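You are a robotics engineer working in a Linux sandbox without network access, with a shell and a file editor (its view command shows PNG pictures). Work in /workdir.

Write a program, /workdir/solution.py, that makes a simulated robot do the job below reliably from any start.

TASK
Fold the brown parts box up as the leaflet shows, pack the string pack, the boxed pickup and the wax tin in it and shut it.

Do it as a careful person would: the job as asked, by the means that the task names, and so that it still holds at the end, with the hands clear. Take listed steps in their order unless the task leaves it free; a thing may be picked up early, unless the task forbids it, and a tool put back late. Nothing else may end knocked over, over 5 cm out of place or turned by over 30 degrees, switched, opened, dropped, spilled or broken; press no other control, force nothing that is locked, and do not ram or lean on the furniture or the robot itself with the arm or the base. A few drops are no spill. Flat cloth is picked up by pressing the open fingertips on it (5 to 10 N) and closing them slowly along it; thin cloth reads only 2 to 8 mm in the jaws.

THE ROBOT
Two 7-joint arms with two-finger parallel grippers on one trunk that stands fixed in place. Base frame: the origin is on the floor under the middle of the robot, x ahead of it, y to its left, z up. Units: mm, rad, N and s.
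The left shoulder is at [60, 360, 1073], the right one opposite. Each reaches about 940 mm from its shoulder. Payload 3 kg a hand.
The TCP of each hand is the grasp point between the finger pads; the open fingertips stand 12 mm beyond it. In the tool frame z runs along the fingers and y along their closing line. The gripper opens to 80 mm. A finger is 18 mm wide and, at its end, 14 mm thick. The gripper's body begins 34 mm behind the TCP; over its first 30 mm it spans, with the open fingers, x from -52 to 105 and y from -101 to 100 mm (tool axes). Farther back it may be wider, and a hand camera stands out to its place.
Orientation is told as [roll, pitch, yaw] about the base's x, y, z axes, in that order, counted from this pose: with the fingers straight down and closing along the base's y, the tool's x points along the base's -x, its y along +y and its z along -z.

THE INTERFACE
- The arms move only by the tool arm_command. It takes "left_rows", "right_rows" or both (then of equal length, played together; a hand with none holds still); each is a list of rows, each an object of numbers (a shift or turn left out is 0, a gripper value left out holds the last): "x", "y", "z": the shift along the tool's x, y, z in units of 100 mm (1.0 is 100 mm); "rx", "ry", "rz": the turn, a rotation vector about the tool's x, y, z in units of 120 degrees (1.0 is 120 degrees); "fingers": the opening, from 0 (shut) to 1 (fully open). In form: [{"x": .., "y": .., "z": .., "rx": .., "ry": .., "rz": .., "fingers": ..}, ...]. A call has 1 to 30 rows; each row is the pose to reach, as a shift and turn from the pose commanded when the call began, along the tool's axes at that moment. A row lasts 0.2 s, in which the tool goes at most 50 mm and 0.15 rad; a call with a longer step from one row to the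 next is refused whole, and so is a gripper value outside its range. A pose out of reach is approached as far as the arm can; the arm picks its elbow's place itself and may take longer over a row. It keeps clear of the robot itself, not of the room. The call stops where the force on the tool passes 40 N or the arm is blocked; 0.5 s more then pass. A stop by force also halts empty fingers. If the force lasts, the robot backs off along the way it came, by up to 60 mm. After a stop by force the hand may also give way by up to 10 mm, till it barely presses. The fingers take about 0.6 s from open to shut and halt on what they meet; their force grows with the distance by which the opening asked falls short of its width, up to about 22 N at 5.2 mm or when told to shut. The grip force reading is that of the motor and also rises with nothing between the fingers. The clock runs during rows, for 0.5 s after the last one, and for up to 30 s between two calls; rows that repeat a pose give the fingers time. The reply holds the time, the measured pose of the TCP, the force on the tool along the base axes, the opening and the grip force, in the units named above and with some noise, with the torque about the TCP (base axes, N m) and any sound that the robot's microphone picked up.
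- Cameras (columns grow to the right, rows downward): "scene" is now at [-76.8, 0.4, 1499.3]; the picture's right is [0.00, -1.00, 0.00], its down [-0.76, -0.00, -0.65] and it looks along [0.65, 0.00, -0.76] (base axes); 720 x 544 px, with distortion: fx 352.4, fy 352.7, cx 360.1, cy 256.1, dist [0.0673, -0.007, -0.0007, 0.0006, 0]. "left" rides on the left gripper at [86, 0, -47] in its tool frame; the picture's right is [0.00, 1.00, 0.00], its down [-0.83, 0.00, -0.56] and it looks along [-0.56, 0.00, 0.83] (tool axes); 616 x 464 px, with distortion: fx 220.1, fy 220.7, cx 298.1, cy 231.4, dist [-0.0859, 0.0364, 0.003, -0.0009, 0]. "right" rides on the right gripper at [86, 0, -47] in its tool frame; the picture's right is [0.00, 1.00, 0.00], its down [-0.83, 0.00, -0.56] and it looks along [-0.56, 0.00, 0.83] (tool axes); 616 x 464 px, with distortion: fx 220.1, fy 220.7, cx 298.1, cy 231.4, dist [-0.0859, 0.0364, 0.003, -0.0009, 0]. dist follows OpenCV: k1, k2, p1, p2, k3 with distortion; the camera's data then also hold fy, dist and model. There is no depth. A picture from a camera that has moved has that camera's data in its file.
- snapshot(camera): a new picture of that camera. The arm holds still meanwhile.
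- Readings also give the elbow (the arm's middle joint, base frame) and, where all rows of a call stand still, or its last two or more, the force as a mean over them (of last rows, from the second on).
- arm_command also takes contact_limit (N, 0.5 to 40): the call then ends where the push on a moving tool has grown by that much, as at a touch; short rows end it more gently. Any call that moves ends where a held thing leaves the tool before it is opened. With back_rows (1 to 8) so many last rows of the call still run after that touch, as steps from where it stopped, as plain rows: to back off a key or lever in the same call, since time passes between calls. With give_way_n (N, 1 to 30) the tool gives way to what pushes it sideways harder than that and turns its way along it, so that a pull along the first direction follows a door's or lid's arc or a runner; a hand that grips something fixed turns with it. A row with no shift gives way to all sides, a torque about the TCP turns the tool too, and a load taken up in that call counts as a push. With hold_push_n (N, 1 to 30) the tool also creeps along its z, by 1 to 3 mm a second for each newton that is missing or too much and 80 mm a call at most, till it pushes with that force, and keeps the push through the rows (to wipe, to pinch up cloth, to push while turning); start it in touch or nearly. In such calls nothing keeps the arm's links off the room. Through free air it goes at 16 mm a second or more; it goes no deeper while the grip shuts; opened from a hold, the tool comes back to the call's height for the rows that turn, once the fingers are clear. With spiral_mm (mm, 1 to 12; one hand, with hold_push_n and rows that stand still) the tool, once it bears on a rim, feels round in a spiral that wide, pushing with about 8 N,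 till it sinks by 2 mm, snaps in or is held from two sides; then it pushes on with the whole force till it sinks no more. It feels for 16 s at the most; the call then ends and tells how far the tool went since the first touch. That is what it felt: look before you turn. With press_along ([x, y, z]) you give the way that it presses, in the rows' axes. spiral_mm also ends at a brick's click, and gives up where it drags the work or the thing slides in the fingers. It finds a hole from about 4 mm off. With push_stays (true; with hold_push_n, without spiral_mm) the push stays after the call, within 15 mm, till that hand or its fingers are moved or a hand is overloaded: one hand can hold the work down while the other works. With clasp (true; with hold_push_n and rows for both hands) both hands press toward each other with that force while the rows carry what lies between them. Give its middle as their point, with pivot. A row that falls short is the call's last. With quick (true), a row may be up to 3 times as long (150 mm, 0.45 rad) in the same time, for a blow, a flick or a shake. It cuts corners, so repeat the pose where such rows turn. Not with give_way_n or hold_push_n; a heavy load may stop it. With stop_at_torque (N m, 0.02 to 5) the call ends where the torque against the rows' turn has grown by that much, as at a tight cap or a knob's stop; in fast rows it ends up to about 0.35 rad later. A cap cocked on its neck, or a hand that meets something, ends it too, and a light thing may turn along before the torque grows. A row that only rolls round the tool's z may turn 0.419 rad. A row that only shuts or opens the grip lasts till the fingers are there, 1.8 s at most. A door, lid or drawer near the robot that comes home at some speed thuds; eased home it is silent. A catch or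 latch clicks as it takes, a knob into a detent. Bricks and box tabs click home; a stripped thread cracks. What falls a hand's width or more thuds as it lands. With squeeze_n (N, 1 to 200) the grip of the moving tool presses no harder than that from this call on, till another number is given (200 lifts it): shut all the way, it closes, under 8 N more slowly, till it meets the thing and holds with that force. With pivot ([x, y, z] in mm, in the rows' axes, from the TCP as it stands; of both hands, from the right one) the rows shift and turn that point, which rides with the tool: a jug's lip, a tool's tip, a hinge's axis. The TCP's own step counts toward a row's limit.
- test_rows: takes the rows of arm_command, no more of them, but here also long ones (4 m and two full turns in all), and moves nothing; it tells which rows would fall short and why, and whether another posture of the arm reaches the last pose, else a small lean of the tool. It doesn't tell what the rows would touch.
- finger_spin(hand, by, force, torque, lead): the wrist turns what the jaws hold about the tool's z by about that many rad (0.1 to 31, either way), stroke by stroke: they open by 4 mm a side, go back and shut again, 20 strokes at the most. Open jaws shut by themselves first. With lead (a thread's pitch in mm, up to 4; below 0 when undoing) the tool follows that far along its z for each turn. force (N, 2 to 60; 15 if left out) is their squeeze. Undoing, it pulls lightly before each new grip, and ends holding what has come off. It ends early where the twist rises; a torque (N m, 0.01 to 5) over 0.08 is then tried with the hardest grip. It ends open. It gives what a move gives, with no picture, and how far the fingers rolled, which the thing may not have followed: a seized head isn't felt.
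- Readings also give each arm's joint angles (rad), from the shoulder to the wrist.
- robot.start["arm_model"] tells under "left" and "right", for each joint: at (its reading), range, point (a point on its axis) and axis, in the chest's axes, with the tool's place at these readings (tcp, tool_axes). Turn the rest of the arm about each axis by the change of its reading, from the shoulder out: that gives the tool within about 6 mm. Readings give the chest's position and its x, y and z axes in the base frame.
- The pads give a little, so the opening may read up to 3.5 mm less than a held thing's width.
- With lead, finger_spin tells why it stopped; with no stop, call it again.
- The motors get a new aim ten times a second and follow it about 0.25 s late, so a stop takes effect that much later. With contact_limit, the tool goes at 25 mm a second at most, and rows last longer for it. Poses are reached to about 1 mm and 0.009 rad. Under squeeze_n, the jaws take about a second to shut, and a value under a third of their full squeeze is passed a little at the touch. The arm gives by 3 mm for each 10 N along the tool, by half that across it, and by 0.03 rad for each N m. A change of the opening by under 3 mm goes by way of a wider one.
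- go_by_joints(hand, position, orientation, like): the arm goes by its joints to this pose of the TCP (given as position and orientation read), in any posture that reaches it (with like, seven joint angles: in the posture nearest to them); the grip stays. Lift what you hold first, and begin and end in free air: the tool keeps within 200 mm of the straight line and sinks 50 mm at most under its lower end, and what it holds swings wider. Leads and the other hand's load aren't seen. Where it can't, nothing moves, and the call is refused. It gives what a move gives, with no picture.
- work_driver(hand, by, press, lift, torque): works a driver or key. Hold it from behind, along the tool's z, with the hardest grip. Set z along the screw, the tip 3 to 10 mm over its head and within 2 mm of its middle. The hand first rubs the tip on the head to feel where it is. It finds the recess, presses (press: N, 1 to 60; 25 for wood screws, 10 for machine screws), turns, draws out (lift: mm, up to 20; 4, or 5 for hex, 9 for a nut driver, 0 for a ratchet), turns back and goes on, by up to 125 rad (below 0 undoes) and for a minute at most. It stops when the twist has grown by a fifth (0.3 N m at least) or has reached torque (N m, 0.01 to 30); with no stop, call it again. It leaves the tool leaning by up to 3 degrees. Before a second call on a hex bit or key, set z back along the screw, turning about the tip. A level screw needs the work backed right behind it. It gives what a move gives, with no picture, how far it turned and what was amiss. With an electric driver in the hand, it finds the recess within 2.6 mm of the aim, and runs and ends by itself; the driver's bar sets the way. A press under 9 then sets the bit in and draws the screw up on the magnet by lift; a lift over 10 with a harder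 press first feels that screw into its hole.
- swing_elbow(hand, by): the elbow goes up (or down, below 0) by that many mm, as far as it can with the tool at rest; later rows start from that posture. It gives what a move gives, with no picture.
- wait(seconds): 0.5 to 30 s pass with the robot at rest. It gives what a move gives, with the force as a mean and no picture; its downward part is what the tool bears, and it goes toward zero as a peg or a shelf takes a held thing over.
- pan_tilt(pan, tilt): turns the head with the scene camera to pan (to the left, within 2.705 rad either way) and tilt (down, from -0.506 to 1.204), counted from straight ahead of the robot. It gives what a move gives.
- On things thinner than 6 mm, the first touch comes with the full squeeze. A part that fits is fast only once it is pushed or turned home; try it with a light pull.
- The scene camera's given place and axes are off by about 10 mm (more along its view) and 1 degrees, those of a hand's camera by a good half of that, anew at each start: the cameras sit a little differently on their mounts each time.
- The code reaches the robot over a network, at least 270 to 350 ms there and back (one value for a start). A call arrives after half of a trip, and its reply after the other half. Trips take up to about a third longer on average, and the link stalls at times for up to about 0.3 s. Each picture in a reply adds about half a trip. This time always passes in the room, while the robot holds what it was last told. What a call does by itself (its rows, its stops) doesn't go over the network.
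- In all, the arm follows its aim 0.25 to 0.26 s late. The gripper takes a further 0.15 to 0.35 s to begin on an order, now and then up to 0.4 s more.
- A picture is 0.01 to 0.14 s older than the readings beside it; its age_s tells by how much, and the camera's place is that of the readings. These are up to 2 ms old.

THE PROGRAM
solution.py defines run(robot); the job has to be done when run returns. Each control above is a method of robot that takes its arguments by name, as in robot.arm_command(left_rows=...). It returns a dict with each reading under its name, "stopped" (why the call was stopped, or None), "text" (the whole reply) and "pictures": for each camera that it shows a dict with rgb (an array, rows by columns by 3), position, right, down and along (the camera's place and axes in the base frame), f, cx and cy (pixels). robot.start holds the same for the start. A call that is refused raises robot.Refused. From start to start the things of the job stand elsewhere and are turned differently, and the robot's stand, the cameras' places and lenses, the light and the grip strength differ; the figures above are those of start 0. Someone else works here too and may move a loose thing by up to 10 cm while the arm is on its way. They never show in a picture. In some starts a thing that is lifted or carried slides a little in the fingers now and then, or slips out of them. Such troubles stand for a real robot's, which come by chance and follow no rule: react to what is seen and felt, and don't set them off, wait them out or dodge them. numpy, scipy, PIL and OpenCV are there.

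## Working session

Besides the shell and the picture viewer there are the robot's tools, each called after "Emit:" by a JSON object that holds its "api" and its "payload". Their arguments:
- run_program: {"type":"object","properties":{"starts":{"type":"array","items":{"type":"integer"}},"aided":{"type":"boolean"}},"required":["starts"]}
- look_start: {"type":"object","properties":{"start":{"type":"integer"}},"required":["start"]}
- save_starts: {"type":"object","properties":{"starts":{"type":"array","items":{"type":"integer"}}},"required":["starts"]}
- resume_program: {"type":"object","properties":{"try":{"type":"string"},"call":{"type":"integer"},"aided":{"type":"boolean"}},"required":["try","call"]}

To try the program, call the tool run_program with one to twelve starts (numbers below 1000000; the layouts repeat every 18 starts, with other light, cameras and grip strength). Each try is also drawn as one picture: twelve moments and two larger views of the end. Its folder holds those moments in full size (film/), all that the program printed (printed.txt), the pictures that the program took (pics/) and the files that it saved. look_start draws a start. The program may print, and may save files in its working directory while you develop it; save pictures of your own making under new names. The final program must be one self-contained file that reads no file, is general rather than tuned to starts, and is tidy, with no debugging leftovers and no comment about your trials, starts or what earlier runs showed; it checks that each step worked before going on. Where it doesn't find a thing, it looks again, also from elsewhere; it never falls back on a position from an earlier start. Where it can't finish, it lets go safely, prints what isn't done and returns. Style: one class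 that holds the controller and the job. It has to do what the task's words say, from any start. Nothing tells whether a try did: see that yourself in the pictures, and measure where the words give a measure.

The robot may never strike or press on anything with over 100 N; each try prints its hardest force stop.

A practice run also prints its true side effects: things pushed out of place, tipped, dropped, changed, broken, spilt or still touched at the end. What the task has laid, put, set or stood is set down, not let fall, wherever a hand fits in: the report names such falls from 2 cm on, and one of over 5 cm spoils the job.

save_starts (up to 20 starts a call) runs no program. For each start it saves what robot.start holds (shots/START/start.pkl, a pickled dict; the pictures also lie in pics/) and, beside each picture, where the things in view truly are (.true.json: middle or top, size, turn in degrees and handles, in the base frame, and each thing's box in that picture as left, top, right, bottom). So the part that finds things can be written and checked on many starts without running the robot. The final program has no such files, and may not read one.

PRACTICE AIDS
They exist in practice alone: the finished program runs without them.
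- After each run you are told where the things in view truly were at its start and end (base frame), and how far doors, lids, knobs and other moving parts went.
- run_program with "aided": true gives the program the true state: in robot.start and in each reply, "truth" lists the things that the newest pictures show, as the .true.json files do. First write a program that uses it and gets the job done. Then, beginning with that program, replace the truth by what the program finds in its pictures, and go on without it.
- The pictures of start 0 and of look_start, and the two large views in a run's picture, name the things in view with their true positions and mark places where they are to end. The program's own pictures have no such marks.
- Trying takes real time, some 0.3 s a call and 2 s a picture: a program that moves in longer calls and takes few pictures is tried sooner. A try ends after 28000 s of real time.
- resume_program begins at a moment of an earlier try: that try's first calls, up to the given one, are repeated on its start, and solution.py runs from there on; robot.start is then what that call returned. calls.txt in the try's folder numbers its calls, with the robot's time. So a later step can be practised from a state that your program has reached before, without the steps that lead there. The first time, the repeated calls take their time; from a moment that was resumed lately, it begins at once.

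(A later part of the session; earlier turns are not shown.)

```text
truly, at the start (base frame, mm): brown parts box middle [612.0, -101.0, 741.0], turned -13.0 degrees; string pack middle [829.0, 139.0, 748.0], turned 106.0 degrees; brown parts box inside top [612.0, -99.0, 743.0], turned -13.0 degrees; boxed pickup middle [834.0, 7.0, 750.0], turned 26.0 degrees; wax tin middle [800.0, -181.0, 749.0], turned 155.0 degrees; brown parts box inner wall middle [578.0, -249.0, 741.0], turned to 0.0 degrees (shut 90.0, open 0.0); brown parts box wall top middle [584.0, -222.0, 741.0], turned to -0.0 degrees (shut 90.0, open 0.0); brown parts box front wall middle [591.0, -195.0, 741.0], turned to -0.0 degrees (shut 90.0, open 0.0); brown parts box right front ear middle [694.0, -219.0, 741.0], turned to -0.0 degrees (shut 90.0, open 0.0); brown parts box left lid wing middle [560.0, 106.0, 741.0], turned to 0.0 degrees (shut 90.0, open 0.0); brown parts box left back ear middle [529.0, 16.0, 741.0], turned to 0.0 degrees (shut 90.0, open 0.0); brown parts box left front ear middle [487.0, -173.0, 741.0], turned to -0.0 degrees (shut 90.0, open 0.0); brown parts box right side middle [715.0, -124.0, 741.0], turned to -0.0 degrees (shut 90.0, open 0.0); brown parts box lid middle [652.0, 82.0, 741.0], turned to 0.0 degrees (shut 90.0, open 0.0); brown parts box lid flap middle [671.0, 166.0, 741.0], turned to 0.0 degrees (shut 90.0, open 0.0); brown parts box back wall middle [633.0, -7.0, 741.0], turned to -0.0 degrees (shut 90.0, open 0.0)
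truly, at the end (base frame, mm): brown parts box back wall middle [600.0, 88.0, 766.0], turned to 87.4 degrees (shut 90.0, open 0.0); brown parts box wall top middle [620.0, -51.0, 791.0], turned to 90.1 degrees (shut 90.0, open 0.0); brown parts box front wall middle [620.0, -55.0, 766.0], turned to 89.4 degrees (shut 90.0, open 0.0); brown parts box inner wall middle [619.0, -48.0, 766.0], turned to 89.0 degrees (shut 90.0, open 0.0); brown parts box lid flap middle [619.0, -43.0, 770.0], turned to 86.9 degrees (shut 90.0, open 0.0); brown parts box left lid wing middle [534.0, 10.0, 772.0], turned to 90.3 degrees (shut 90.0, open 0.0); brown parts box lid middle [609.0, 24.0, 790.0], turned to 92.7 degrees (shut 90.0, open 0.0); brown parts box left side middle [529.0, 5.0, 766.0], turned to 89.2 degrees (shut 90.0, open 0.0)
truly, parts that move: brown parts box inner wall turns from 90 (shut) to 0 (open) degrees: 0 at the start, 0 to 124 on the way, 89 at the end; brown parts box wall top turns from 90 (shut) to 0 (open) degrees: -0 at the start, -0.2 to 91.4 on the way, 90.1 at the end; brown parts box front wall turns from 90 (shut) to 0 (open) degrees: -0 at the start, -0.2 to 90.9 on the way, 89.4 at the end; brown parts box right front ear turns from 90 (shut) to 0 (open) degrees: -0 at the start, -12.8 to 144.1 on the way, 89.6 at the end; brown parts box left lid wing turns from 90 (shut) to 0 (open) degrees: 0 at the start, 0 to 164.4 on the way, 90.3 at the end; brown parts box left back ear turns from 90 (shut) to 0 (open) degrees: 0 at the start, -7.5 to 164.3 on the way, 89.7 at the end; brown parts box left front ear turns from 90 (shut) to 0 (open) degrees: -0 at the start, -7.5 to 144.6 on the way, 89.6 at the end; brown parts box right side turns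 from 90 (shut) to 0 (open) degrees: -0 at the start, -0 to 140.9 on the way, 89.2 at the end
shut: the flap stands on the front wall
The box is folded, packed and shut.

start 5015: the program ran to its end; ended at 1289 s after 627 calls; force stops 0; side effects: none; picture: runs/082_start5015/film.png
truly, at the start (base frame, mm): brown parts box middle [457.0, -107.0, 741.0], turned -11.0 degrees; string pack middle [637.0, 174.0, 748.0], turned 104.0 degrees; brown parts box inside top [458.0, -106.0, 743.0], turned -11.0 degrees; boxed pickup middle [709.0, -37.0, 750.0], turned 154.0 degrees; wax tin middle [678.0, -210.0, 749.0], turned -90.0 degrees; brown parts box lid flap middle [511.0, 161.0, 741.0], turned to 0.0 degrees (shut 90.0, open 0.0); brown parts box lid middle [494.0, 76.0, 741.0], turned to -0.0 degrees (shut 90.0, open 0.0); brown parts box right lid wing middle [588.0, 61.0, 741.0], turned to 0.0 degrees (shut 90.0, open 0.0); brown parts box left lid wing middle [401.0, 98.0, 741.0], turned to 0.0 degrees (shut 90.0, open 0.0); brown parts box right front ear middle [542.0, -224.0, 741.0], turned to -0.0 degrees (shut 90.0, open 0.0); brown parts box back wall middle [476.0, -13.0, 741.0], turned to -0.0 degrees (shut 90.0, open 0.0); brown parts box inner wall middle [428.0, -256.0, 741.0], turned to -0.0 degrees (shut 90.0, open 0.0); brown parts box right back ear middle [580.0, -34.0, 741.0], turned to 0.0 degrees (shut 90.0, open 0.0); brown parts box wall top middle [433.0, -229.0, 741.0], turned to -0.0 degrees (shut 90.0, open 0.0); brown parts box left back ear middle [372.0, 7.0, 741.0], turned to 0.0 degrees (shut 90.0, open 0.0); brown parts box front wall middle [439.0, -202.0, 741.0], turned to -0.0 degrees (shut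 90.0, open 0.0)
truly, at the end (base frame, mm): pin block middle [718.0, 515.0, 749.0], turned -90.0 degrees; brown parts box back wall middle [457.0, 90.0, 766.0], turned to 87.4 degrees (shut 90.0, open 0.0); brown parts box wall top middle [486.0, -48.0, 791.0], turned to 89.9 degrees (shut 90.0, open 0.0); brown parts box front wall middle [486.0, -51.0, 766.0], turned to 89.4 degrees (shut 90.0, open 0.0); brown parts box inner wall middle [485.0, -44.0, 766.0], turned to 89.2 degrees (shut 90.0, open 0.0); brown parts box lid middle [470.0, 26.0, 790.0], turned to 92.8 degrees (shut 90.0, open 0.0); brown parts box right side middle [552.0, 36.0, 766.0], turned to 89.3 degrees (shut 90.0, open 0.0); brown parts box left lid wing middle [396.0, 8.0, 772.0], turned to 90.5 degrees (shut 90.0, open 0.0); brown parts box left side middle [392.0, 3.0, 766.0], turned to 89.3 degrees (shut 90.0, open 0.0)
truly, parts that move: brown parts box lid flap turns from 90 (shut) to 0 (open) degrees: 0 at the start, 0 to 105 on the way, 86.9 at the end; brown parts box lid turns from 90 (shut) to 0 (open) degrees: -0 at the start, -0.7 to 92.8 on the way, 92.8 at the end; brown parts box right lid wing turns from 90 (shut) to 0 (open) degrees: 0 at the start, 0 to 167.3 on the way, 91.9 at the end; brown parts box left lid wing turns from 90 (shut) to 0 (open) degrees: 0 at the start, 0 to 164 on the way, 90.5 at the end; brown parts box right front ear turns from 90 (shut) to 0 (open) degrees: -0 at the start, -10.2 to 144.4 on the way, 89.6 at the end; brown parts box back wall turns from 90 (shut) to 0 (open) degrees: -0 at the start, -1.1 to 90.5 on the way, 87.4 at the end; brown parts box inner wall turns from 90 (shut) to 0 (open) degrees: -0 at the start, -0 to 123.9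 on the way, 89.2 at the end; brown parts box right back ear turns from 90 (shut) to 0 (open) degrees: 0 at the start, -10.2 to 164.1 on the way, 89.4 at the end
The box is folded, packed and shut.

start 5020: the program ran to its end; ended at 1334 s after 628 calls; force stops 0; side effects: none; picture: runs/082_start5020/film.png
truly, at the start (base frame, mm): brown parts box middle [569.0, 88.0, 741.0], turned 12.0 degrees; string pack middle [779.0, 165.0, 748.0], turned 140.0 degrees; brown parts box inside top [568.0, 90.0, 743.0], turned 12.0 degrees; boxed pickup middle [754.0, -140.0, 750.0], turned -78.0 degrees; wax tin middle [842.0, -53.0, 749.0], turned 150.0 degrees; brown parts box back wall middle [549.0, 182.0, 741.0], turned to -0.0 degrees (shut 90.0, open 0.0); brown parts box lid middle [531.0, 271.0, 741.0], turned to 0.0 degrees (shut 90.0, open 0.0); brown parts box left back ear middle [445.0, 160.0, 741.0], turned to 0.0 degrees (shut 90.0, open 0.0); brown parts box left lid wing middle [436.0, 255.0, 741.0], turned to 0.0 degrees (shut 90.0, open 0.0); brown parts box right back ear middle [653.0, 203.0, 741.0], turned to 0.0 degrees (shut 90.0, open 0.0); brown parts box right lid wing middle [623.0, 294.0, 741.0], turned to 0.0 degrees (shut 90.0, open 0.0); brown parts box left side middle [465.0, 66.0, 741.0], turned to 0.0 degrees (shut 90.0, open 0.0); brown parts box lid flap middle [513.0, 356.0, 741.0], turned to 0.0 degrees (shut 90.0, open 0.0); brown parts box right side middle [673.0, 110.0, 741.0], turned to -0.0 degrees (shut 90.0, open 0.0); brown parts box inner wall middle [600.0, -60.0, 741.0], turned to 0.0 degrees (shut 90.0, open 0.0); brown parts box wall top middle [594.0, -34.0, 741.0], turned to -0.0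 degrees (shut 90.0, open 0.0)
truly, at the end (base frame, mm): brown parts box back wall middle [613.0, 98.0, 766.0], turned to 87.5 degrees (shut 90.0, open 0.0); brown parts box left lid wing middle [551.0, 16.0, 771.0], turned to 91.4 degrees (shut 90.0, open 0.0); brown parts box lid middle [626.0, 34.0, 790.0], turned to 93.3 degrees (shut 90.0, open 0.0); brown parts box wall top middle [641.0, -40.0, 791.0], turned to 89.9 degrees (shut 90.0, open 0.0); brown parts box left side middle [547.0, 11.0, 766.0], turned to 89.4 degrees (shut 90.0, open 0.0); brown parts box front wall middle [641.0, -44.0, 766.0], turned to 89.4 degrees (shut 90.0, open 0.0)
truly, parts that move: brown parts box back wall turns from 90 (shut) to 0 (open) degrees: -0 at the start, -0.8 to 90.5 on the way, 87.5 at the end; brown parts box lid turns from 90 (shut) to 0 (open) degrees: 0 at the start, -0.6 to 93.3 on the way, 93.3 at the end; brown parts box left back ear turns from 90 (shut) to 0 (open) degrees: 0 at the start, -8.3 to 162.7 on the way, 89.4 at the end; brown parts box left lid wing turns from 90 (shut) to 0 (open) degrees: 0 at the start, 0 to 166.5 on the way, 91.4 at the end; brown parts box right back ear turns from 90 (shut) to 0 (open) degrees: 0 at the start, -7.2 to 168 on the way, 89.4 at the end; brown parts box right lid wing turns from 90 (shut) to 0 (open) degrees: 0 at the start, 0 to 166.1 on the way, 91.2 at the end; brown parts box left side turns from 90 (shut) to 0 (open) degrees: 0 at the start, 0 to 138.7 on the way, 89.4 at the end; brown parts box lid flap turns from 90 (shut) to 0 (open) degrees: 0 at the start, 0 to 101.6 on the way, 86.4 at the end
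The box is folded, packed and shut.

start 5012: the program ran to its end; ended at 1381 s after 655 calls; force stops 0; side effects: none; picture: runs/082_start5012/film.png
truly, at the start (base frame, mm): brown parts box middle [594.0, -37.0, 741.0], turned 31.0 degrees; string pack middle [744.0, 373.0, 748.0], turned -164.0 degrees; brown parts box inside top [593.0, -36.0, 743.0], turned 31.0 degrees; boxed pickup middle [761.0, 181.0, 750.0], turned -155.0 degrees; wax tin middle [788.0, 8.0, 749.0], turned 168.0 degrees; brown parts box left front ear middle [553.0, -175.0, 741.0], turned to -0.0 degrees (shut 90.0, open 0.0); brown parts box right lid wing middle [579.0, 175.0, 741.0], turned to 0.0 degrees (shut 90.0, open 0.0); brown parts box wall top middle [658.0, -144.0, 741.0], turned to -0.0 degrees (shut 90.0, open 0.0); brown parts box front wall middle [644.0, -120.0, 741.0], turned to -0.0 degrees (shut 90.0, open 0.0); brown parts box inner wall middle [672.0, -167.0, 741.0], turned to -0.0 degrees (shut 90.0, open 0.0); brown parts box lid flap middle [455.0, 198.0, 741.0], turned to 0.0 degrees (shut 90.0, open 0.0); brown parts box left side middle [503.0, -91.0, 741.0], turned to -0.0 degrees (shut 90.0, open 0.0); brown parts box lid middle [499.0, 124.0, 741.0], turned to -0.0 degrees (shut 90.0, open 0.0); brown parts box right back ear middle [637.0, 99.0, 741.0], turned to 0.0 degrees (shut 90.0, open 0.0); brown parts box right front ear middle [735.0, -67.0, 741.0], turned to -0.0 degrees (shut 90.0, open 0.0); brown parts box right side middle [686.0, 17.0, 741.0], turned to -0.0 degrees (shut 90.0, open 0.0)
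truly, at the end (base frame, mm): brown parts box inside top [570.0, 35.0, 743.0], turned 8.0 degrees; brown parts box back wall middle [560.0, 105.0, 766.0], turned to 87.5 degrees (shut 90.0, open 0.0); brown parts box lid middle [569.0, 40.0, 789.0], turned to 93.9 degrees (shut 90.0, open 0.0); brown parts box left lid wing middle [493.0, 27.0, 770.0], turned to 90.3 degrees (shut 90.0, open 0.0); brown parts box wall top middle [580.0, -35.0, 791.0], turned to 89.9 degrees (shut 90.0, open 0.0); brown parts box left side middle [489.0, 22.0, 766.0], turned to 89.5 degrees (shut 90.0, open 0.0); brown parts box front wall middle [580.0, -38.0, 766.0], turned to 89.4 degrees (shut 90.0, open 0.0); brown parts box inner wall middle [579.0, -31.0, 766.0], turned to 89.2 degrees (shut 90.0, open 0.0); brown parts box right side middle [651.0, 44.0, 766.0], turned to 89.5 degrees (shut 90.0, open 0.0)
truly, parts that move: brown parts box left front ear turns from 90 (shut) to 0 (open) degrees: -0 at the start, -8.1 to 143.3 on the way, 89.6 at the end; brown parts box right lid wing turns from 90 (shut) to 0 (open) degrees: 0 at the start, 0 to 165.5 on the way, 90.8 at the end; brown parts box wall top turns from 90 (shut) to 0 (open) degrees: -0 at the start, -0.2 to 91.3 on the way, 89.9 at the end; brown parts box front wall turns from 90 (shut) to 0 (open) degrees: -0 at the start, -0.2 to 92.9 on the way, 89.4 at the end; brown parts box inner wall turns from 90 (shut) to 0 (open) degrees: -0 at the start, -0 to 125 on the way, 89.2 at the end; brown parts box lid flap turns from 90 (shut) to 0 (open) degrees: 0 at the start, 0 to 102.7 on the way, 85.8 at the end; brown parts box left side turns from 90 (shut) to 0 (open) degrees: -0 at the start, -0 to 138.6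 on the way, 89.5 at the end; brown parts box lid turns from 90 (shut) to 0 (open) degrees: -0 at the start, -0.7 to 93.9 on the way, 93.9 at the end
pack boxed pickup: the boxed pickup slipped out of the fingers
The box is folded, packed and shut.

start 5017: the program ran to its end; ended at 1342 s after 634 calls; force stops 0; side effects: none; picture: runs/082_start5017/film.png
truly, at the start (base frame, mm): brown parts box middle [543.0, 172.0, 741.0], turned 26.0 degrees; string pack middle [714.0, 337.0, 748.0], turned -127.0 degrees; brown parts box inside top [542.0, 174.0, 743.0], turned 26.0 degrees; boxed pickup middle [763.0, 147.0, 750.0], turned 163.0 degrees; wax tin middle [766.0, -9.0, 749.0], turned 51.0 degrees; brown parts box left front ear middle [490.0, 38.0, 741.0], turned to -0.0 degrees (shut 90.0, open 0.0); brown parts box inner wall middle [609.0, 36.0, 741.0], turned to -0.0 degrees (shut 90.0, open 0.0); brown parts box wall top middle [597.0, 61.0, 741.0], turned to -0.0 degrees (shut 90.0, open 0.0); brown parts box right lid wing middle [546.0, 385.0, 741.0], turned to 0.0 degrees (shut 90.0, open 0.0); brown parts box lid middle [461.0, 341.0, 741.0], turned to -0.0 degrees (shut 90.0, open 0.0); brown parts box front wall middle [585.0, 86.0, 741.0], turned to -0.0 degrees (shut 90.0, open 0.0); brown parts box lid flap middle [423.0, 418.0, 741.0], turned to 0.0 degrees (shut 90.0, open 0.0); brown parts box left side middle [447.0, 126.0, 741.0], turned to -0.0 degrees (shut 90.0, open 0.0); brown parts box right back ear middle [596.0, 305.0, 741.0], turned to 0.0 degrees (shut 90.0, open 0.0); brown parts box back wall middle [501.0, 259.0, 741.0], turned to -0.0 degrees (shut 90.0, open 0.0); brown parts box left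 lid wing middle [374.0, 302.0, 741.0], turned to 0.0 degrees (shut 90.0, open 0.0)
truly, at the end (base frame, mm): brown parts box back wall middle [552.0, 107.0, 766.0], turned to 87.5 degrees (shut 90.0, open 0.0); brown parts box lid middle [566.0, 43.0, 790.0], turned to 93.2 degrees (shut 90.0, open 0.0); brown parts box left lid wing middle [491.0, 24.0, 771.0], turned to 91.0 degrees (shut 90.0, open 0.0); brown parts box wall top middle [582.0, -31.0, 791.0], turned to 90.3 degrees (shut 90.0, open 0.0); brown parts box left side middle [487.0, 19.0, 766.0], turned to 89.3 degrees (shut 90.0, open 0.0); brown parts box front wall middle [583.0, -34.0, 766.0], turned to 89.4 degrees (shut 90.0, open 0.0); brown parts box inner wall middle [581.0, -27.0, 766.0], turned to 88.9 degrees (shut 90.0, open 0.0); brown parts box right side middle [647.0, 54.0, 766.0], turned to 89.3 degrees (shut 90.0, open 0.0)
truly, parts that move: brown parts box left front ear turns from 90 (shut) to 0 (open) degrees: -0 at the start, -10.8 to 142.8 on the way, 89.6 at the end; brown parts box inner wall turns from 90 (shut) to 0 (open) degrees: -0 at the start, -0 to 123.8 on the way, 88.9 at the end; brown parts box wall top turns from 90 (shut) to 0 (open) degrees: -0 at the start, -0.2 to 91.6 on the way, 90.3 at the end; brown parts box right lid wing turns from 90 (shut) to 0 (open) degrees: 0 at the start, 0 to 166.2 on the way, 91.6 at the end; brown parts box lid turns from 90 (shut) to 0 (open) degrees: -0 at the start, -0.7 to 93.2 on the way, 93.2 at the end; brown parts box front wall turns from 90 (shut) to 0 (open) degrees: -0 at the start, -0.2 to 92.9 on the way, 89.4 at the end; brown parts box lid flap turns from 90 (shut) to 0 (open) degrees: 0 at the start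, 0 to 102.9 on the way, 86.4 at the end; brown parts box left side turns from 90 (shut) to 0 (open) degrees: -0 at the start, -0.1 to 139.9 on the way, 89.3 at the end
The box is folded, packed and shut.

start 5011: the program ran to its end; ended at 1531 s after 737 calls; force stops 6, the hardest at 62 N; side effects: none; picture: runs/082_start5011/film.png
truly, at the start (base frame, mm): brown parts box middle [432.0, 134.0, 741.0], turned 16.0 degrees; string pack middle [568.0, -157.0, 748.0], turned -14.0 degrees; brown parts box inside top [432.0, 136.0, 743.0], turned 16.0 degrees; boxed pickup middle [619.0, 281.0, 750.0], turned 109.0 degrees; wax tin middle [601.0, -40.0, 749.0], turned -105.0 degrees; brown parts box inner wall middle [474.0, -11.0, 741.0], turned to 0.0 degrees (shut 90.0, open 0.0); brown parts box wall top middle [466.0, 15.0, 741.0], turned to -0.0 degrees (shut 90.0, open 0.0); brown parts box right back ear middle [508.0, 255.0, 741.0], turned to 0.0 degrees (shut 90.0, open 0.0); brown parts box right front ear middle [561.0, 70.0, 741.0], turned to -0.0 degrees (shut 90.0, open 0.0); brown parts box right lid wing middle [472.0, 344.0, 741.0], turned to 0.0 degrees (shut 90.0, open 0.0); brown parts box front wall middle [459.0, 42.0, 741.0], turned to -0.0 degrees (shut 90.0, open 0.0); brown parts box right side middle [534.0, 163.0, 741.0], turned to -0.0 degrees (shut 90.0, open 0.0); brown parts box back wall middle [406.0, 227.0, 741.0], turned to -0.0 degrees (shut 90.0, open 0.0); brown parts box lid middle [381.0, 314.0, 741.0], turned to 0.0 degrees (shut 90.0, open 0.0); brown parts box left front ear middle [357.0, 12.0, 741.0], turned to -0.0 degrees (shut 90.0, open 0.0); brown parts box lid flap middle [357.0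, 398.0, 741.0], turned to 0.0 degrees (shut 90.0, open 0.0)
truly, at the end (base frame, mm): brown parts box middle [415.0, -25.0, 741.0], turned -2.0 degrees; string pack middle [368.0, -19.0, 751.0], turned 87.0 degrees; brown parts box inside top [415.0, -23.0, 743.0], turned -2.0 degrees; boxed pickup middle [444.0, 14.0, 753.0], turned 178.0 degrees; wax tin middle [437.0, -43.0, 752.0], turned 178.0 degrees; brown parts box lid flap middle [422.0, 235.0, 797.0], turned to 49.2 degrees (shut 90.0, open 0.0); brown parts box right lid wing middle [496.0, 157.0, 785.0], turned to 91.6 degrees (shut 90.0, open 0.0); brown parts box lid middle [420.0, 160.0, 767.0], turned to -2.5 degrees (shut 90.0, open 0.0); brown parts box left lid wing middle [344.0, 161.0, 785.0], turned to 92.3 degrees (shut 90.0, open 0.0); brown parts box wall top middle [413.0, -93.0, 791.0], turned to 90.2 degrees (shut 90.0, open 0.0); brown parts box front wall middle [413.0, -96.0, 766.0], turned to 89.4 degrees (shut 90.0, open 0.0); brown parts box inner wall middle [413.0, -89.0, 766.0], turned to 89.0 degrees (shut 90.0, open 0.0); pin block middle [718.0, 565.0, 749.0], turned -90.0 degrees; brown parts box back wall middle [417.0, 71.0, 747.0], turned to 14.0 degrees (shut 90.0, open 0.0); brown parts box right back ear middle [471.0, 42.0, 766.0], turned to 90.1 degrees (shut 90.0, open 0.0); brown parts box left back ear middle [362.0, 44.0, 766.0], turned to 91.7 degrees (shut 90.0, open 0.0)
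truly, parts that move: brown parts box inner wall turns from 90 (shut) to 0 (open) degrees: 0 at the start, 0 to 122.5 on the way, 89 at the end; brown parts box wall top turns from 90 (shut) to 0 (open) degrees: -0 at the start, -0.2 to 91.5 on the way, 90.2 at the end; brown parts box right back ear turns from 90 (shut) to 0 (open) degrees: 0 at the start, -10.8 to 167.7 on the way, 90.1 at the end; brown parts box right front ear turns from 90 (shut) to 0 (open) degrees: -0 at the start, -10.8 to 142.1 on the way, 89.6 at the end; brown parts box right lid wing turns from 90 (shut) to 0 (open) degrees: 0 at the start, 0 to 165.6 on the way, 91.6 at the end; brown parts box front wall turns from 90 (shut) to 0 (open) degrees: -0 at the start, -0.2 to 93 on the way, 89.4 at the end; brown parts box right side turns from 90 (shut) to 0 (open) degrees: -0 at the start, -0 to 139.9 on the way, 89.3 at the end; brown parts box back wall turns from 90 (shut) to 0 (open) degrees: -0 at the start, -0.7 to 83.9 on the way, 14 at the end
pack boxed pickup: the box is not seen where it should be
shut: stopped in row 2 (left hand): the force on the tool passed its limit at 40 N (the readings are from after the stop); the commanded pose is now the measured one
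shut: stopped in row 5 (left hand): the force on the tool passed its limit at 45 N (the readings are from after the stop); the commanded pose is now the measured one
shut: stopped in row 5 (left hand): the force on the tool passed its limit at 62 N (the readings are from after the stop); the commanded pose is now the measured one
shut: stopped in row 5 (left hand): the force on the tool passed its limit at 40 N (the readings are from after the stop); the commanded pose is now the measured one
shut: stopped in row 5 (left hand): the force on the tool passed its limit at 40 N (the readings are from after the stop); the commanded pose is now the measured one
shut: stopped in row 5 (left hand): the force on the tool passed its limit at 43 N (the readings are from after the stop); the commanded pose is now the measured one
Not done: shut

start 5013: the program ran to its end; ended at 1350 s after 635 calls; force stops 0; side effects: none; picture: runs/082_start5013/film.png
truly, at the start (base frame, mm): brown parts box middle [648.0, -4.0, 741.0], turned -6.0 degrees; string pack middle [860.0, 61.0, 748.0], turned -9.0 degrees; brown parts box inside top [648.0, -3.0, 743.0], turned -6.0 degrees; boxed pickup middle [864.0, -64.0, 750.0], turned -66.0 degrees; wax tin middle [747.0, -253.0, 749.0], turned -30.0 degrees; brown parts box left lid wing middle [574.0, 195.0, 741.0], turned to 0.0 degrees (shut 90.0, open 0.0); brown parts box left back ear middle [553.0, 103.0, 741.0], turned to 0.0 degrees (shut 90.0, open 0.0); brown parts box lid middle [669.0, 182.0, 741.0], turned to -0.0 degrees (shut 90.0, open 0.0); brown parts box lid flap middle [679.0, 268.0, 741.0], turned to 0.0 degrees (shut 90.0, open 0.0); brown parts box back wall middle [659.0, 91.0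, 741.0], turned to -0.0 degrees (shut 90.0, open 0.0); brown parts box inner wall middle [631.0, -155.0, 741.0], turned to 0.0 degrees (shut 90.0, open 0.0); brown parts box wall top middle [634.0, -128.0, 741.0], turned to -0.0 degrees (shut 90.0, open 0.0); brown parts box right lid wing middle [764.0, 174.0, 741.0], turned to 0.0 degrees (shut 90.0, open 0.0); brown parts box left side middle [542.0, 8.0, 741.0], turned to -0.0 degrees (shut 90.0, open 0.0); brown parts box front wall middle [637.0, -100.0, 741.0], turned to -0.0 degrees (shut 90.0, open 0.0); brown parts box left front ear middle [532.0, -89.0, 741.0], turned to -0.0 degrees (shut 90.0, open 0.0)
truly, at the end (base frame, mm): brown parts box back wall middle [602.0, 96.0, 766.0], turned to 87.4 degrees (shut 90.0, open 0.0); brown parts box wall top middle [620.0, -44.0, 791.0], turned to 89.9 degrees (shut 90.0, open 0.0); brown parts box left lid wing middle [534.0, 19.0, 771.0], turned to 91.0 degrees (shut 90.0, open 0.0); brown parts box front wall middle [620.0, -47.0, 766.0], turned to 89.4 degrees (shut 90.0, open 0.0); brown parts box lid middle [610.0, 31.0, 790.0], turned to 93.0 degrees (shut 90.0, open 0.0); brown parts box left side middle [530.0, 14.0, 766.0], turned to 89.3 degrees (shut 90.0, open 0.0); brown parts box inner wall middle [619.0, -40.0, 766.0], turned to 89.2 degrees (shut 90.0, open 0.0)
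truly, parts that move: brown parts box left lid wing turns from 90 (shut) to 0 (open) degrees: 0 at the start, 0 to 165.6 on the way, 91 at the end; brown parts box left back ear turns from 90 (shut) to 0 (open) degrees: 0 at the start, -8.5 to 167.2 on the way, 89.4 at the end; brown parts box lid turns from 90 (shut) to 0 (open) degrees: -0 at the start, -0.7 to 93 on the way, 93 at the end; brown parts box lid flap turns from 90 (shut) to 0 (open) degrees: 0 at the start, 0 to 105.2 on the way, 86.6 at the end; brown parts box back wall turns from 90 (shut) to 0 (open) degrees: -0 at the start, -0.8 to 90.5 on the way, 87.4 at the end; brown parts box inner wall turns from 90 (shut) to 0 (open) degrees: 0 at the start, 0 to 124.3 on the way, 89.2 at the end; brown parts box wall top turns from 90 (shut) to 0 (open) degrees: -0 at the start, -0.2 to 91.3 on the way, 89.9 at the end; brown parts box right lid wing turns from 90 (shut) to 0 (open) degrees: 0 at the start, 0 to 164.3 on the way, 90.2 at the end
The box is folded, packed and shut.

start 5004: the program ran to its end; ended at 1380 s after 662 calls; force stops 0; side effects: none; picture: runs/082_start5004/film.png
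truly, at the start (base frame, mm): brown parts box middle [541.0, -18.0, 741.0], turned -22.0 degrees; string pack middle [767.0, 162.0, 748.0], turned 90.0 degrees; brown parts box inside top [542.0, -16.0, 743.0], turned -22.0 degrees; boxed pickup middle [743.0, -154.0, 750.0], turned 36.0 degrees; wax tin middle [755.0, 12.0, 749.0], turned 170.0 degrees; brown parts box lid middle [613.0, 155.0, 741.0], turned to -0.0 degrees (shut 90.0, open 0.0); brown parts box lid flap middle [646.0, 235.0, 741.0], turned to 0.0 degrees (shut 90.0, open 0.0); brown parts box right lid wing middle [702.0, 122.0, 741.0], turned to 0.0 degrees (shut 90.0, open 0.0); brown parts box left lid wing middle [526.0, 195.0, 741.0], turned to 0.0 degrees (shut 90.0, open 0.0); brown parts box back wall middle [578.0, 71.0, 741.0], turned to -0.0 degrees (shut 90.0, open 0.0); brown parts box right back ear middle [676.0, 30.0, 741.0], turned to 0.0 degrees (shut 90.0, open 0.0); brown parts box left back ear middle [480.0, 111.0, 741.0], turned to 0.0 degrees (shut 90.0, open 0.0); leaflet middle [940.0, 154.0, 873.0], turned -83.0 degrees; brown parts box right front ear middle [602.0, -148.0, 741.0], turned to -0.0 degrees (shut 90.0, open 0.0); brown parts box right side middle [640.0, -58.0, 741.0], turned to -0.0 degrees (shut 90.0, open 0.0); brown parts box left side middle [443.0, 23.0, 741.0], turned to -0.0 degrees (shut 90.0, open 0.0)
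truly, at the end (base frame, mm): brown parts box back wall middle [526.0, 94.0, 766.0], turned to 87.5 degrees (shut 90.0, open 0.0); brown parts box wall top middle [548.0, -46.0, 791.0], turned to 90.0 degrees (shut 90.0, open 0.0); brown parts box front wall middle [549.0, -49.0, 766.0], turned to 89.4 degrees (shut 90.0, open 0.0); pin block middle [768.0, 565.0, 749.0], turned -90.0 degrees; brown parts box lid middle [536.0, 29.0, 790.0], turned to 93.1 degrees (shut 90.0, open 0.0); brown parts box inner wall middle [548.0, -42.0, 766.0], turned to 89.2 degrees (shut 90.0, open 0.0); brown parts box left lid wing middle [462.0, 15.0, 771.0], turned to 92.8 degrees (shut 90.0, open 0.0); brown parts box left side middle [457.0, 9.0, 766.0], turned to 89.3 degrees (shut 90.0, open 0.0); brown parts box right side middle [618.0, 35.0, 766.0], turned to 89.3 degrees (shut 90.0, open 0.0)
truly, parts that move: brown parts box lid turns from 90 (shut) to 0 (open) degrees: -0 at the start, -0.6 to 93.1 on the way, 93.1 at the end; brown parts box lid flap turns from 90 (shut) to 0 (open) degrees: 0 at the start, 0 to 103.6 on the way, 86.5 at the end; brown parts box right lid wing turns from 90 (shut) to 0 (open) degrees: 0 at the start, 0 to 165.7 on the way, 91.2 at the end; brown parts box left lid wing turns from 90 (shut) to 0 (open) degrees: 0 at the start, 0 to 168.2 on the way, 92.8 at the end; brown parts box back wall turns from 90 (shut) to 0 (open) degrees: -0 at the start, -1 to 90.5 on the way, 87.5 at the end; brown parts box right back ear turns from 90 (shut) to 0 (open) degrees: 0 at the start, -10 to 166.6 on the way, 89.4 at the end; brown parts box left back ear turns from 90 (shut) to 0 (open) degrees: 0 at the start, -9.1 to 166.7 on the way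, 89.4 at the end; brown parts box right front ear turns from 90 (shut) to 0 (open) degrees: -0 at the start, -10 to 143.6 on the way, 89.6 at the end
pack wax tin: the wax tin slipped out of the fingers
The box is folded, packed and shut.

start 5007: the program ran to its end; ended at 1288 s after 612 calls; force stops 0; side effects: none; picture: runs/082_start5007/film.png
truly, at the start (base frame, mm): brown parts box middle [488.0, -1.0, 741.0], turned -3.0 degrees; string pack middle [741.0, 135.0, 748.0], turned 98.0 degrees; brown parts box inside top [488.0, 1.0, 743.0], turned -3.0 degrees; boxed pickup middle [748.0, 2.0, 750.0], turned 65.0 degrees; wax tin middle [707.0, -123.0, 749.0], turned -172.0 degrees; brown parts box lid flap middle [500.0, 272.0, 741.0], turned to 0.0 degrees (shut 90.0, open 0.0); brown parts box lid middle [496.0, 186.0, 741.0], turned to -0.0 degrees (shut 90.0, open 0.0); brown parts box left lid wing middle [401.0, 193.0, 741.0], turned to 0.0 degrees (shut 90.0, open 0.0); brown parts box right lid wing middle [592.0, 185.0, 741.0], turned to 0.0 degrees (shut 90.0, open 0.0); brown parts box back wall middle [492.0, 95.0, 741.0], turned to -0.0 degrees (shut 90.0, open 0.0); brown parts box left back ear middle [386.0, 99.0, 741.0], turned to 0.0 degrees (shut 90.0, open 0.0); brown parts box right back ear middle [598.0, 90.0, 741.0], turned to 0.0 degrees (shut 90.0, open 0.0); brown parts box left side middle [382.0, 4.0, 741.0], turned to -0.0 degrees (shut 90.0, open 0.0); brown parts box right front ear middle [589.0, -103.0, 741.0], turned to -0.0 degrees (shut 90.0, open 0.0); brown parts box inner wall middle [481.0, -153.0, 741.0], turned to 0.0 degrees (shut 90.0, open 0.0); brown parts box wall top middle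 [482.0, -125.0, 741.0], turned to -0.0 degrees (shut 90.0, open 0.0)
truly, at the end (base frame, mm): brown parts box back wall middle [524.0, 96.0, 766.0], turned to 87.4 degrees (shut 90.0, open 0.0); pin block middle [768.0, 465.0, 749.0], turned -90.0 degrees; brown parts box wall top middle [542.0, -44.0, 791.0], turned to 89.9 degrees (shut 90.0, open 0.0); brown parts box front wall middle [542.0, -47.0, 766.0], turned to 89.4 degrees (shut 90.0, open 0.0); brown parts box lid middle [532.0, 31.0, 791.0], turned to 92.5 degrees (shut 90.0, open 0.0); brown parts box inner wall middle [541.0, -40.0, 766.0], turned to 89.3 degrees (shut 90.0, open 0.0); brown parts box lid flap middle [541.0, -36.0, 771.0], turned to 87.1 degrees (shut 90.0, open 0.0); brown parts box left lid wing middle [456.0, 18.0, 772.0], turned to 90.4 degrees (shut 90.0, open 0.0); brown parts box left side middle [452.0, 14.0, 766.0], turned to 89.2 degrees (shut 90.0, open 0.0); brown parts box right side middle [614.0, 34.0, 766.0], turned to 89.2 degrees (shut 90.0, open 0.0)
truly, parts that move: brown parts box lid flap turns from 90 (shut) to 0 (open) degrees: 0 at the start, 0 to 106.4 on the way, 87.1 at the end; brown parts box lid turns from 90 (shut) to 0 (open) degrees: -0 at the start, -0.7 to 92.5 on the way, 92.5 at the end; brown parts box left lid wing turns from 90 (shut) to 0 (open) degrees: 0 at the start, 0 to 164.5 on the way, 90.4 at the end; brown parts box right lid wing turns from 90 (shut) to 0 (open) degrees: 0 at the start, 0 to 167.1 on the way, 91.9 at the end; brown parts box back wall turns from 90 (shut) to 0 (open) degrees: -0 at the start, -0.9 to 90.5 on the way, 87.4 at the end; brown parts box left back ear turns from 90 (shut) to 0 (open) degrees: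 0 at the start, -9.8 to 168.2 on the way, 89.4 at the end; brown parts box right back ear turns from 90 (shut) to 0 (open) degrees: 0 at the start, -9.1 to 166.2 on the way, 89.4 at the end; brown parts box left side turns from 90 (shut) to 0 (open) degrees: -0 at the start, -0 to 139.5 on the way, 89.2 at the end
The box is folded, packed and shut.
```

```bash
cd /workdir; ls; ls runs | tail -20; ls runs/082_start5011; ls runs/082_start5011/pics | head -80; cat runs/082_start5011/printed.txt
```

```text
dev
pics
runs
shots
solution.py
src
start0
080_start4022
080_start4023
080_start4026
080_start4027
080_start4028
080_start4029
080_start4031
081_start3014
082_start5004
082_start5005
082_start5007
082_start5008
082_start5009
082_start5011
082_start5012
082_start5013
082_start5014
082_start5015
082_start5017
082_start5020
calls.txt
film
film.png
pics
printed.txt
solution.py
000_left.json
000_left.png
000_right.json
000_right.png
000_scene.json
000_scene.png
011_scene.json
011_scene.png
018_left.json
018_left.png
021_left.json
021_left.png
023_left.json
023_left.png
027_left.json
027_left.png
040_right.json
040_right.png
043_right.json
043_right.png
045_right.json
045_right.png
049_right.json
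049_right.png
054_scene.json
054_scene.png
055_scene.json
055_scene.png
057_left.json
057_left.png
068_right.json
068_right.png
081_right.json
081_right.png
095_right.json
095_right.png
103_scene.json
103_scene.png
107_right.json
107_right.png
108_right.json
108_right.png
111_right.json
111_right.png
121_right.json
121_right.png
134_right.json
134_right.png
143_left.json
143_left.png
154_left.json
154_left.png
167_left.json
167_left.png
178_left.json
178_left.png
205_right.json
205_right.png
215_right.json
215_right.png
259_left.json
259_left.png
271_left.json
271_left.png
280_right.json
280_right.png
290_right.json
290_right.png
297_right.json
297_right.png
309_left.json
309_left.png
363_right.json
363_right.png
373_left.json
373_left.png
386_left.json
386_left.png
395_left.json
395_left.png
pack boxed pickup: the box is not seen where it should be
shut: stopped in row 2 (left hand): the force on the tool passed its limit at 40 N (the readings are from after the stop); the commanded pose is now the measured one
shut: stopped in row 5 (left hand): the force on the tool passed its limit at 45 N (the readings are from after the stop); the commanded pose is now the measured one
shut: stopped in row 5 (left hand): the force on the tool passed its limit at 62 N (the readings are from after the stop); the commanded pose is now the measured one
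shut: stopped in row 5 (left hand): the force on the tool passed its limit at 40 N (the readings are from after the stop); the commanded pose is now the measured one
shut: stopped in row 5 (left hand): the force on the tool passed its limit at 40 N (the readings are from after the stop); the commanded pose is now the measured one
shut: stopped in row 5 (left hand): the force on the tool passed its limit at 43 N (the readings are from after the stop); the commanded pose is now the measured one
Not done: shut
```

```bash
cd /workdir; cat src/p5_shut.py; cat src/p9_job.py
```

```text
    # ---------------------------------------------------------------- shutting

    def on_cover(self, angles, radius):
        """A point on the outer face of the lid or flap, for the angles of back wall, lid and perhaps flap."""
        point, total = vec(0, 71.8, 1.5), 0
        for angle, length in zip(angles, (*(48.9, 132.8)[:len(angles) - 1], radius)):
            total += angle
            point = point + length * vec(0, cos(total), sin(total))
        return point + vec(0, sin(total), -cos(total)) * CARD / 2

    def on_lid(self, lid, back=90, slid=(0, 0)):
        """The waypoint at which one finger leads the lid while the other comes to lie behind the back wall."""
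        total = back + lid
        if lid < 30:
            radius = np.interp(total, (30, 45, 73, 96, 132), (142, 120, 110, 92, 69))
            opening = np.interp(total, (73, 96), (0, 76))
        else:
            radius, opening = np.interp(total, (96, 132), (57, 69)) - 0.9 * slid[1], 76
        lean = np.interp(total, (132, 154, 166, 182), (52, 31, 24, 5)) + min(1.1 * slid[1], 13)
        leading = opening / 2 + FINGER_THICK * np.clip((180 - total - lean) / 20, 0, 1)
        point = self.on_cover((back, lid), radius) + vec(0, cos(lean), -sin(lean)) * leading
        return point + slid[0] * ACROSS, vec(0, 4, lean), opening

    def inspect_cover(self):
        """Measures the back wall, the lid and the flap, and tells whether the box is shut."""
        self.hover('left', (-60, 50), (0, 0, 0), 320, grip=80)
        view, grid = self.picture('left'), self.grid(self.frame()[0], 400)
        evidence = self.evidence('box', view, grid)
        guesses = [{'back wall': back, 'lid': lid, 'flap': 50 if back + lid < 170 else 90}
                   for back, lid in product(range(30, 91, 6), range(0, 91, 6))]
        scores = [(evidence * self.cover('box', view, {**self.state, **guess}, grid)).sum() for guess in guesses]
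        self.look('left', guesses[np.argmax(scores)])
        return self.state['back wall'] + self.state['lid'] > 176

    def swing_lid_over(self):
        """Brings the lid from behind the box to above it, while the other hand keeps the box from sliding.

        Returns how far the leading finger has slid on the lid.
        """
        back, lid = self.state['back wall'], self.state['lid']
        point, attitude, opening = self.on_lid(lid, back - 7)
        self.hover('left', point + 35 * ALONG, attitude, 240, grip=opening, elbow=0)
        self.move('left', point + vec(0, 35, 35))
        self.move_exactly('left', point, contact_limit=5, step=5)
        self.park('right', 90)
        self.reach('right', vec(0, -94 if back + lid < 125 else -150, 41), (90, 0, -35))
        self.shift('right', 10 * ALONG, step=5)
        self.log('under', 'left', 'right')  #DEV
        stages = (0, 45), (3, 70), (5, 80), (8, 88), (25, 90), (42, 90), (50, 90), (57, 90), (64, 90)
        path = [(max(bend, lid), at) for bend, at in stages if at >= min(back, 90)]
        self.move('left', point, *[self.on_lid(*at) for at in path if sum(at) < 135], grip=opening, step=12)
        self.log('swung', 'left', 'right')  #DEV
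        self.move('right', vec(0, -140, 50), (vec(0, -135, 95), (90, 0, -3)))
        self.move('left', *[self.on_lid(*at) for at in path if sum(at) >= 135], step=8)
        self.state.update({'back wall': 89, 'lid': 62})
        slid = np.zeros(3)
        for _ in range(2):
            self.look('right')
            slid += self.aimed_tip('left') - self.on_lid(64, slid=slid)[0]
            self.log(f'slid {slid}')  #DEV
            if np.linalg.norm(slid) > 18:
                raise RuntimeError('the box slides away under the lid')
            self.move('left', self.on_lid(64, slid=slid), step=2)
        return slid

    def tuck_flap(self, slid):
        """Bends the flap in by its tip, no farther than needed, and leads it down behind the front wall."""
        def against_tip(flap, gap=0):
            attitude = vec(90, 0, -np.interp(flap, (50, 98), (3, 8)))
            tip = self.on_cover((90, 64, flap), 40.5)
            return tip + 9 * tool_axes(attitude)[:, 2] - corner(attitude, ALONG) - gap * ALONG, attitude

        def on_face(lid):
            attitude = vec(90, 0, -np.interp(lid, (70, 75), (14, 24)))
            face = self.on_cover((90, lid, np.interp(lid, (70, 75), (103, 106))), 26)
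            return face - corner(attitude, ALONG), attitude

        flap = np.clip(self.state['flap'], 25, 50)
        self.move_exactly('right', *against_tip(flap, 25))
        self.log('ready', 'left', 'right')  #DEV
        self.move('right', *map(against_tip, np.linspace(flap, 100, 8)), step=8)
        self.log('tucked', 'left', 'right')  #DEV
        self.move('left', self.on_lid(70, slid=slid), step=1.5, rest=3)
        self.log('past', 'left', 'right')  #DEV
        self.move('right', on_face(70), step=3)
        self.log('on face', 'left', 'right')  #DEV
        self.move_both([self.on_lid(lid, slid=slid) for lid in range(71, 76)], map(on_face, range(71, 76)))
        self.log('both', 'left', 'right')  #DEV
        self.move('left', self.on_lid(78, slid=slid), step=2, contact_limit=12)
        jammed = self.force('left')[2] > 12
        self.log('entered', 'left', 'right')  #DEV
        self.shift('right', -8 * ALONG, step=2)
        self.log('eased', 'left', 'right')  #DEV
        self.shift('right', vec(0, -70, 10))
        self.log('left it', 'left', 'right')  #DEV
        if jammed:
            raise RuntimeError('the flap does not go in')

    def shut(self):
        if self.inspect_cover():
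            return
        slid = self.swing_lid_over()
        self.tuck_flap(slid)
        path = [self.on_lid(lid, slid=slid * (1, (92 - lid) / 12, 1)) for lid in (80, 84, 88, 90)]
        if self.move('left', *path[:2], step=3, contact_limit=12):
            raise RuntimeError('the flap stands on the front wall')
        self.move('left', *path[2:], step=4, rest=20)
        self.log('pressed', 'left')  #DEV
        self.park('right')
        self.shift('left', vec(0, 4, 8), step=3)
        if not self.inspect_cover():
            raise RuntimeError('the lid does not stay shut')

    # ---------------------------------------------------------------- the job

    def clear_hands(self):
        """Takes both hands up and out to their sides, the higher one first unless the other is in its way."""
        def is_out(hand):
            _, sideways, upwards = self.frame()[1] @ (self.parking_spot(hand) - self.tip(hand))
            return sideways * HANDS[hand] < 15 and upwards < 50

        held_up = set()
        for hand in sorted(HANDS, key=lambda hand: -self.tip(hand)[2]) * 3:
            try:
                if not is_out(hand):
                    if hand in held_up or self.joint_room(hand, self.reply[hand + '_joint angles']) < 0.08:
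                        self.unwind(hand)
                    self.let_go(hand)
                    self.park(hand, feeling=bool(held_up))
            except (RuntimeError, self.robot.Refused) as trouble:
                held_up.add(hand)
                print(f'The {hand} hand is held up: {trouble}')
        if not all(map(is_out, HANDS)):
            raise RuntimeError('the hands do not get clear')

    def attempt(self, step, tries=6):
        """Does a step; after a trouble it lets go, looks how things stand now and tries again."""
        held_up_at = []
        for number in range(tries):
            try:
                if number:
                    self.clear_hands()
                    if step != self.survey:
                        self.inspect_box()
                    if step in self.folding_steps():
                        self.make_room(held_up_at)
                step()
                self.clear_hands()
                self.mark(step.__name__)  #DEV
                return True
            except (RuntimeError, self.robot.Refused) as trouble:
                self.trouble(trouble)  #DEV
                held_up_at = self.hand_poses()
                print(f'{step.__name__.replace("_", " ")}: {trouble}')
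        return False

    def folding_steps(self):
        return [self.fold_near_side, self.square_up, self.fold_far_side, self.fold_front_ears, self.fold_back_ears,
                self.raise_front_wall, self.lock_front_wall, self.raise_back_wall, self.fold_near_wing,
                self.fold_far_wing, self.crease_flap, self.set_tray_down]

    def steps(self):
        return [self.survey, *self.folding_steps(), self.pack_string_pack, self.pack_boxed_pickup,
                self.pack_wax_tin, self.shut]

    def do_job(self):
        steps = self.steps()
        while steps and self.attempt(steps[0]):
            steps.pop(0)
        if not steps:
            print('The box is folded, packed and shut.')
            return
        print('Not done:', ', '.join(step.__name__.replace('_', ' ') for step in steps))
        try:
            self.clear_hands()
        except (RuntimeError, self.robot.Refused) as trouble:
            print('The hands could not be taken clear:', trouble)


def run(robot):
    BoxPacker(robot).do_job()
```

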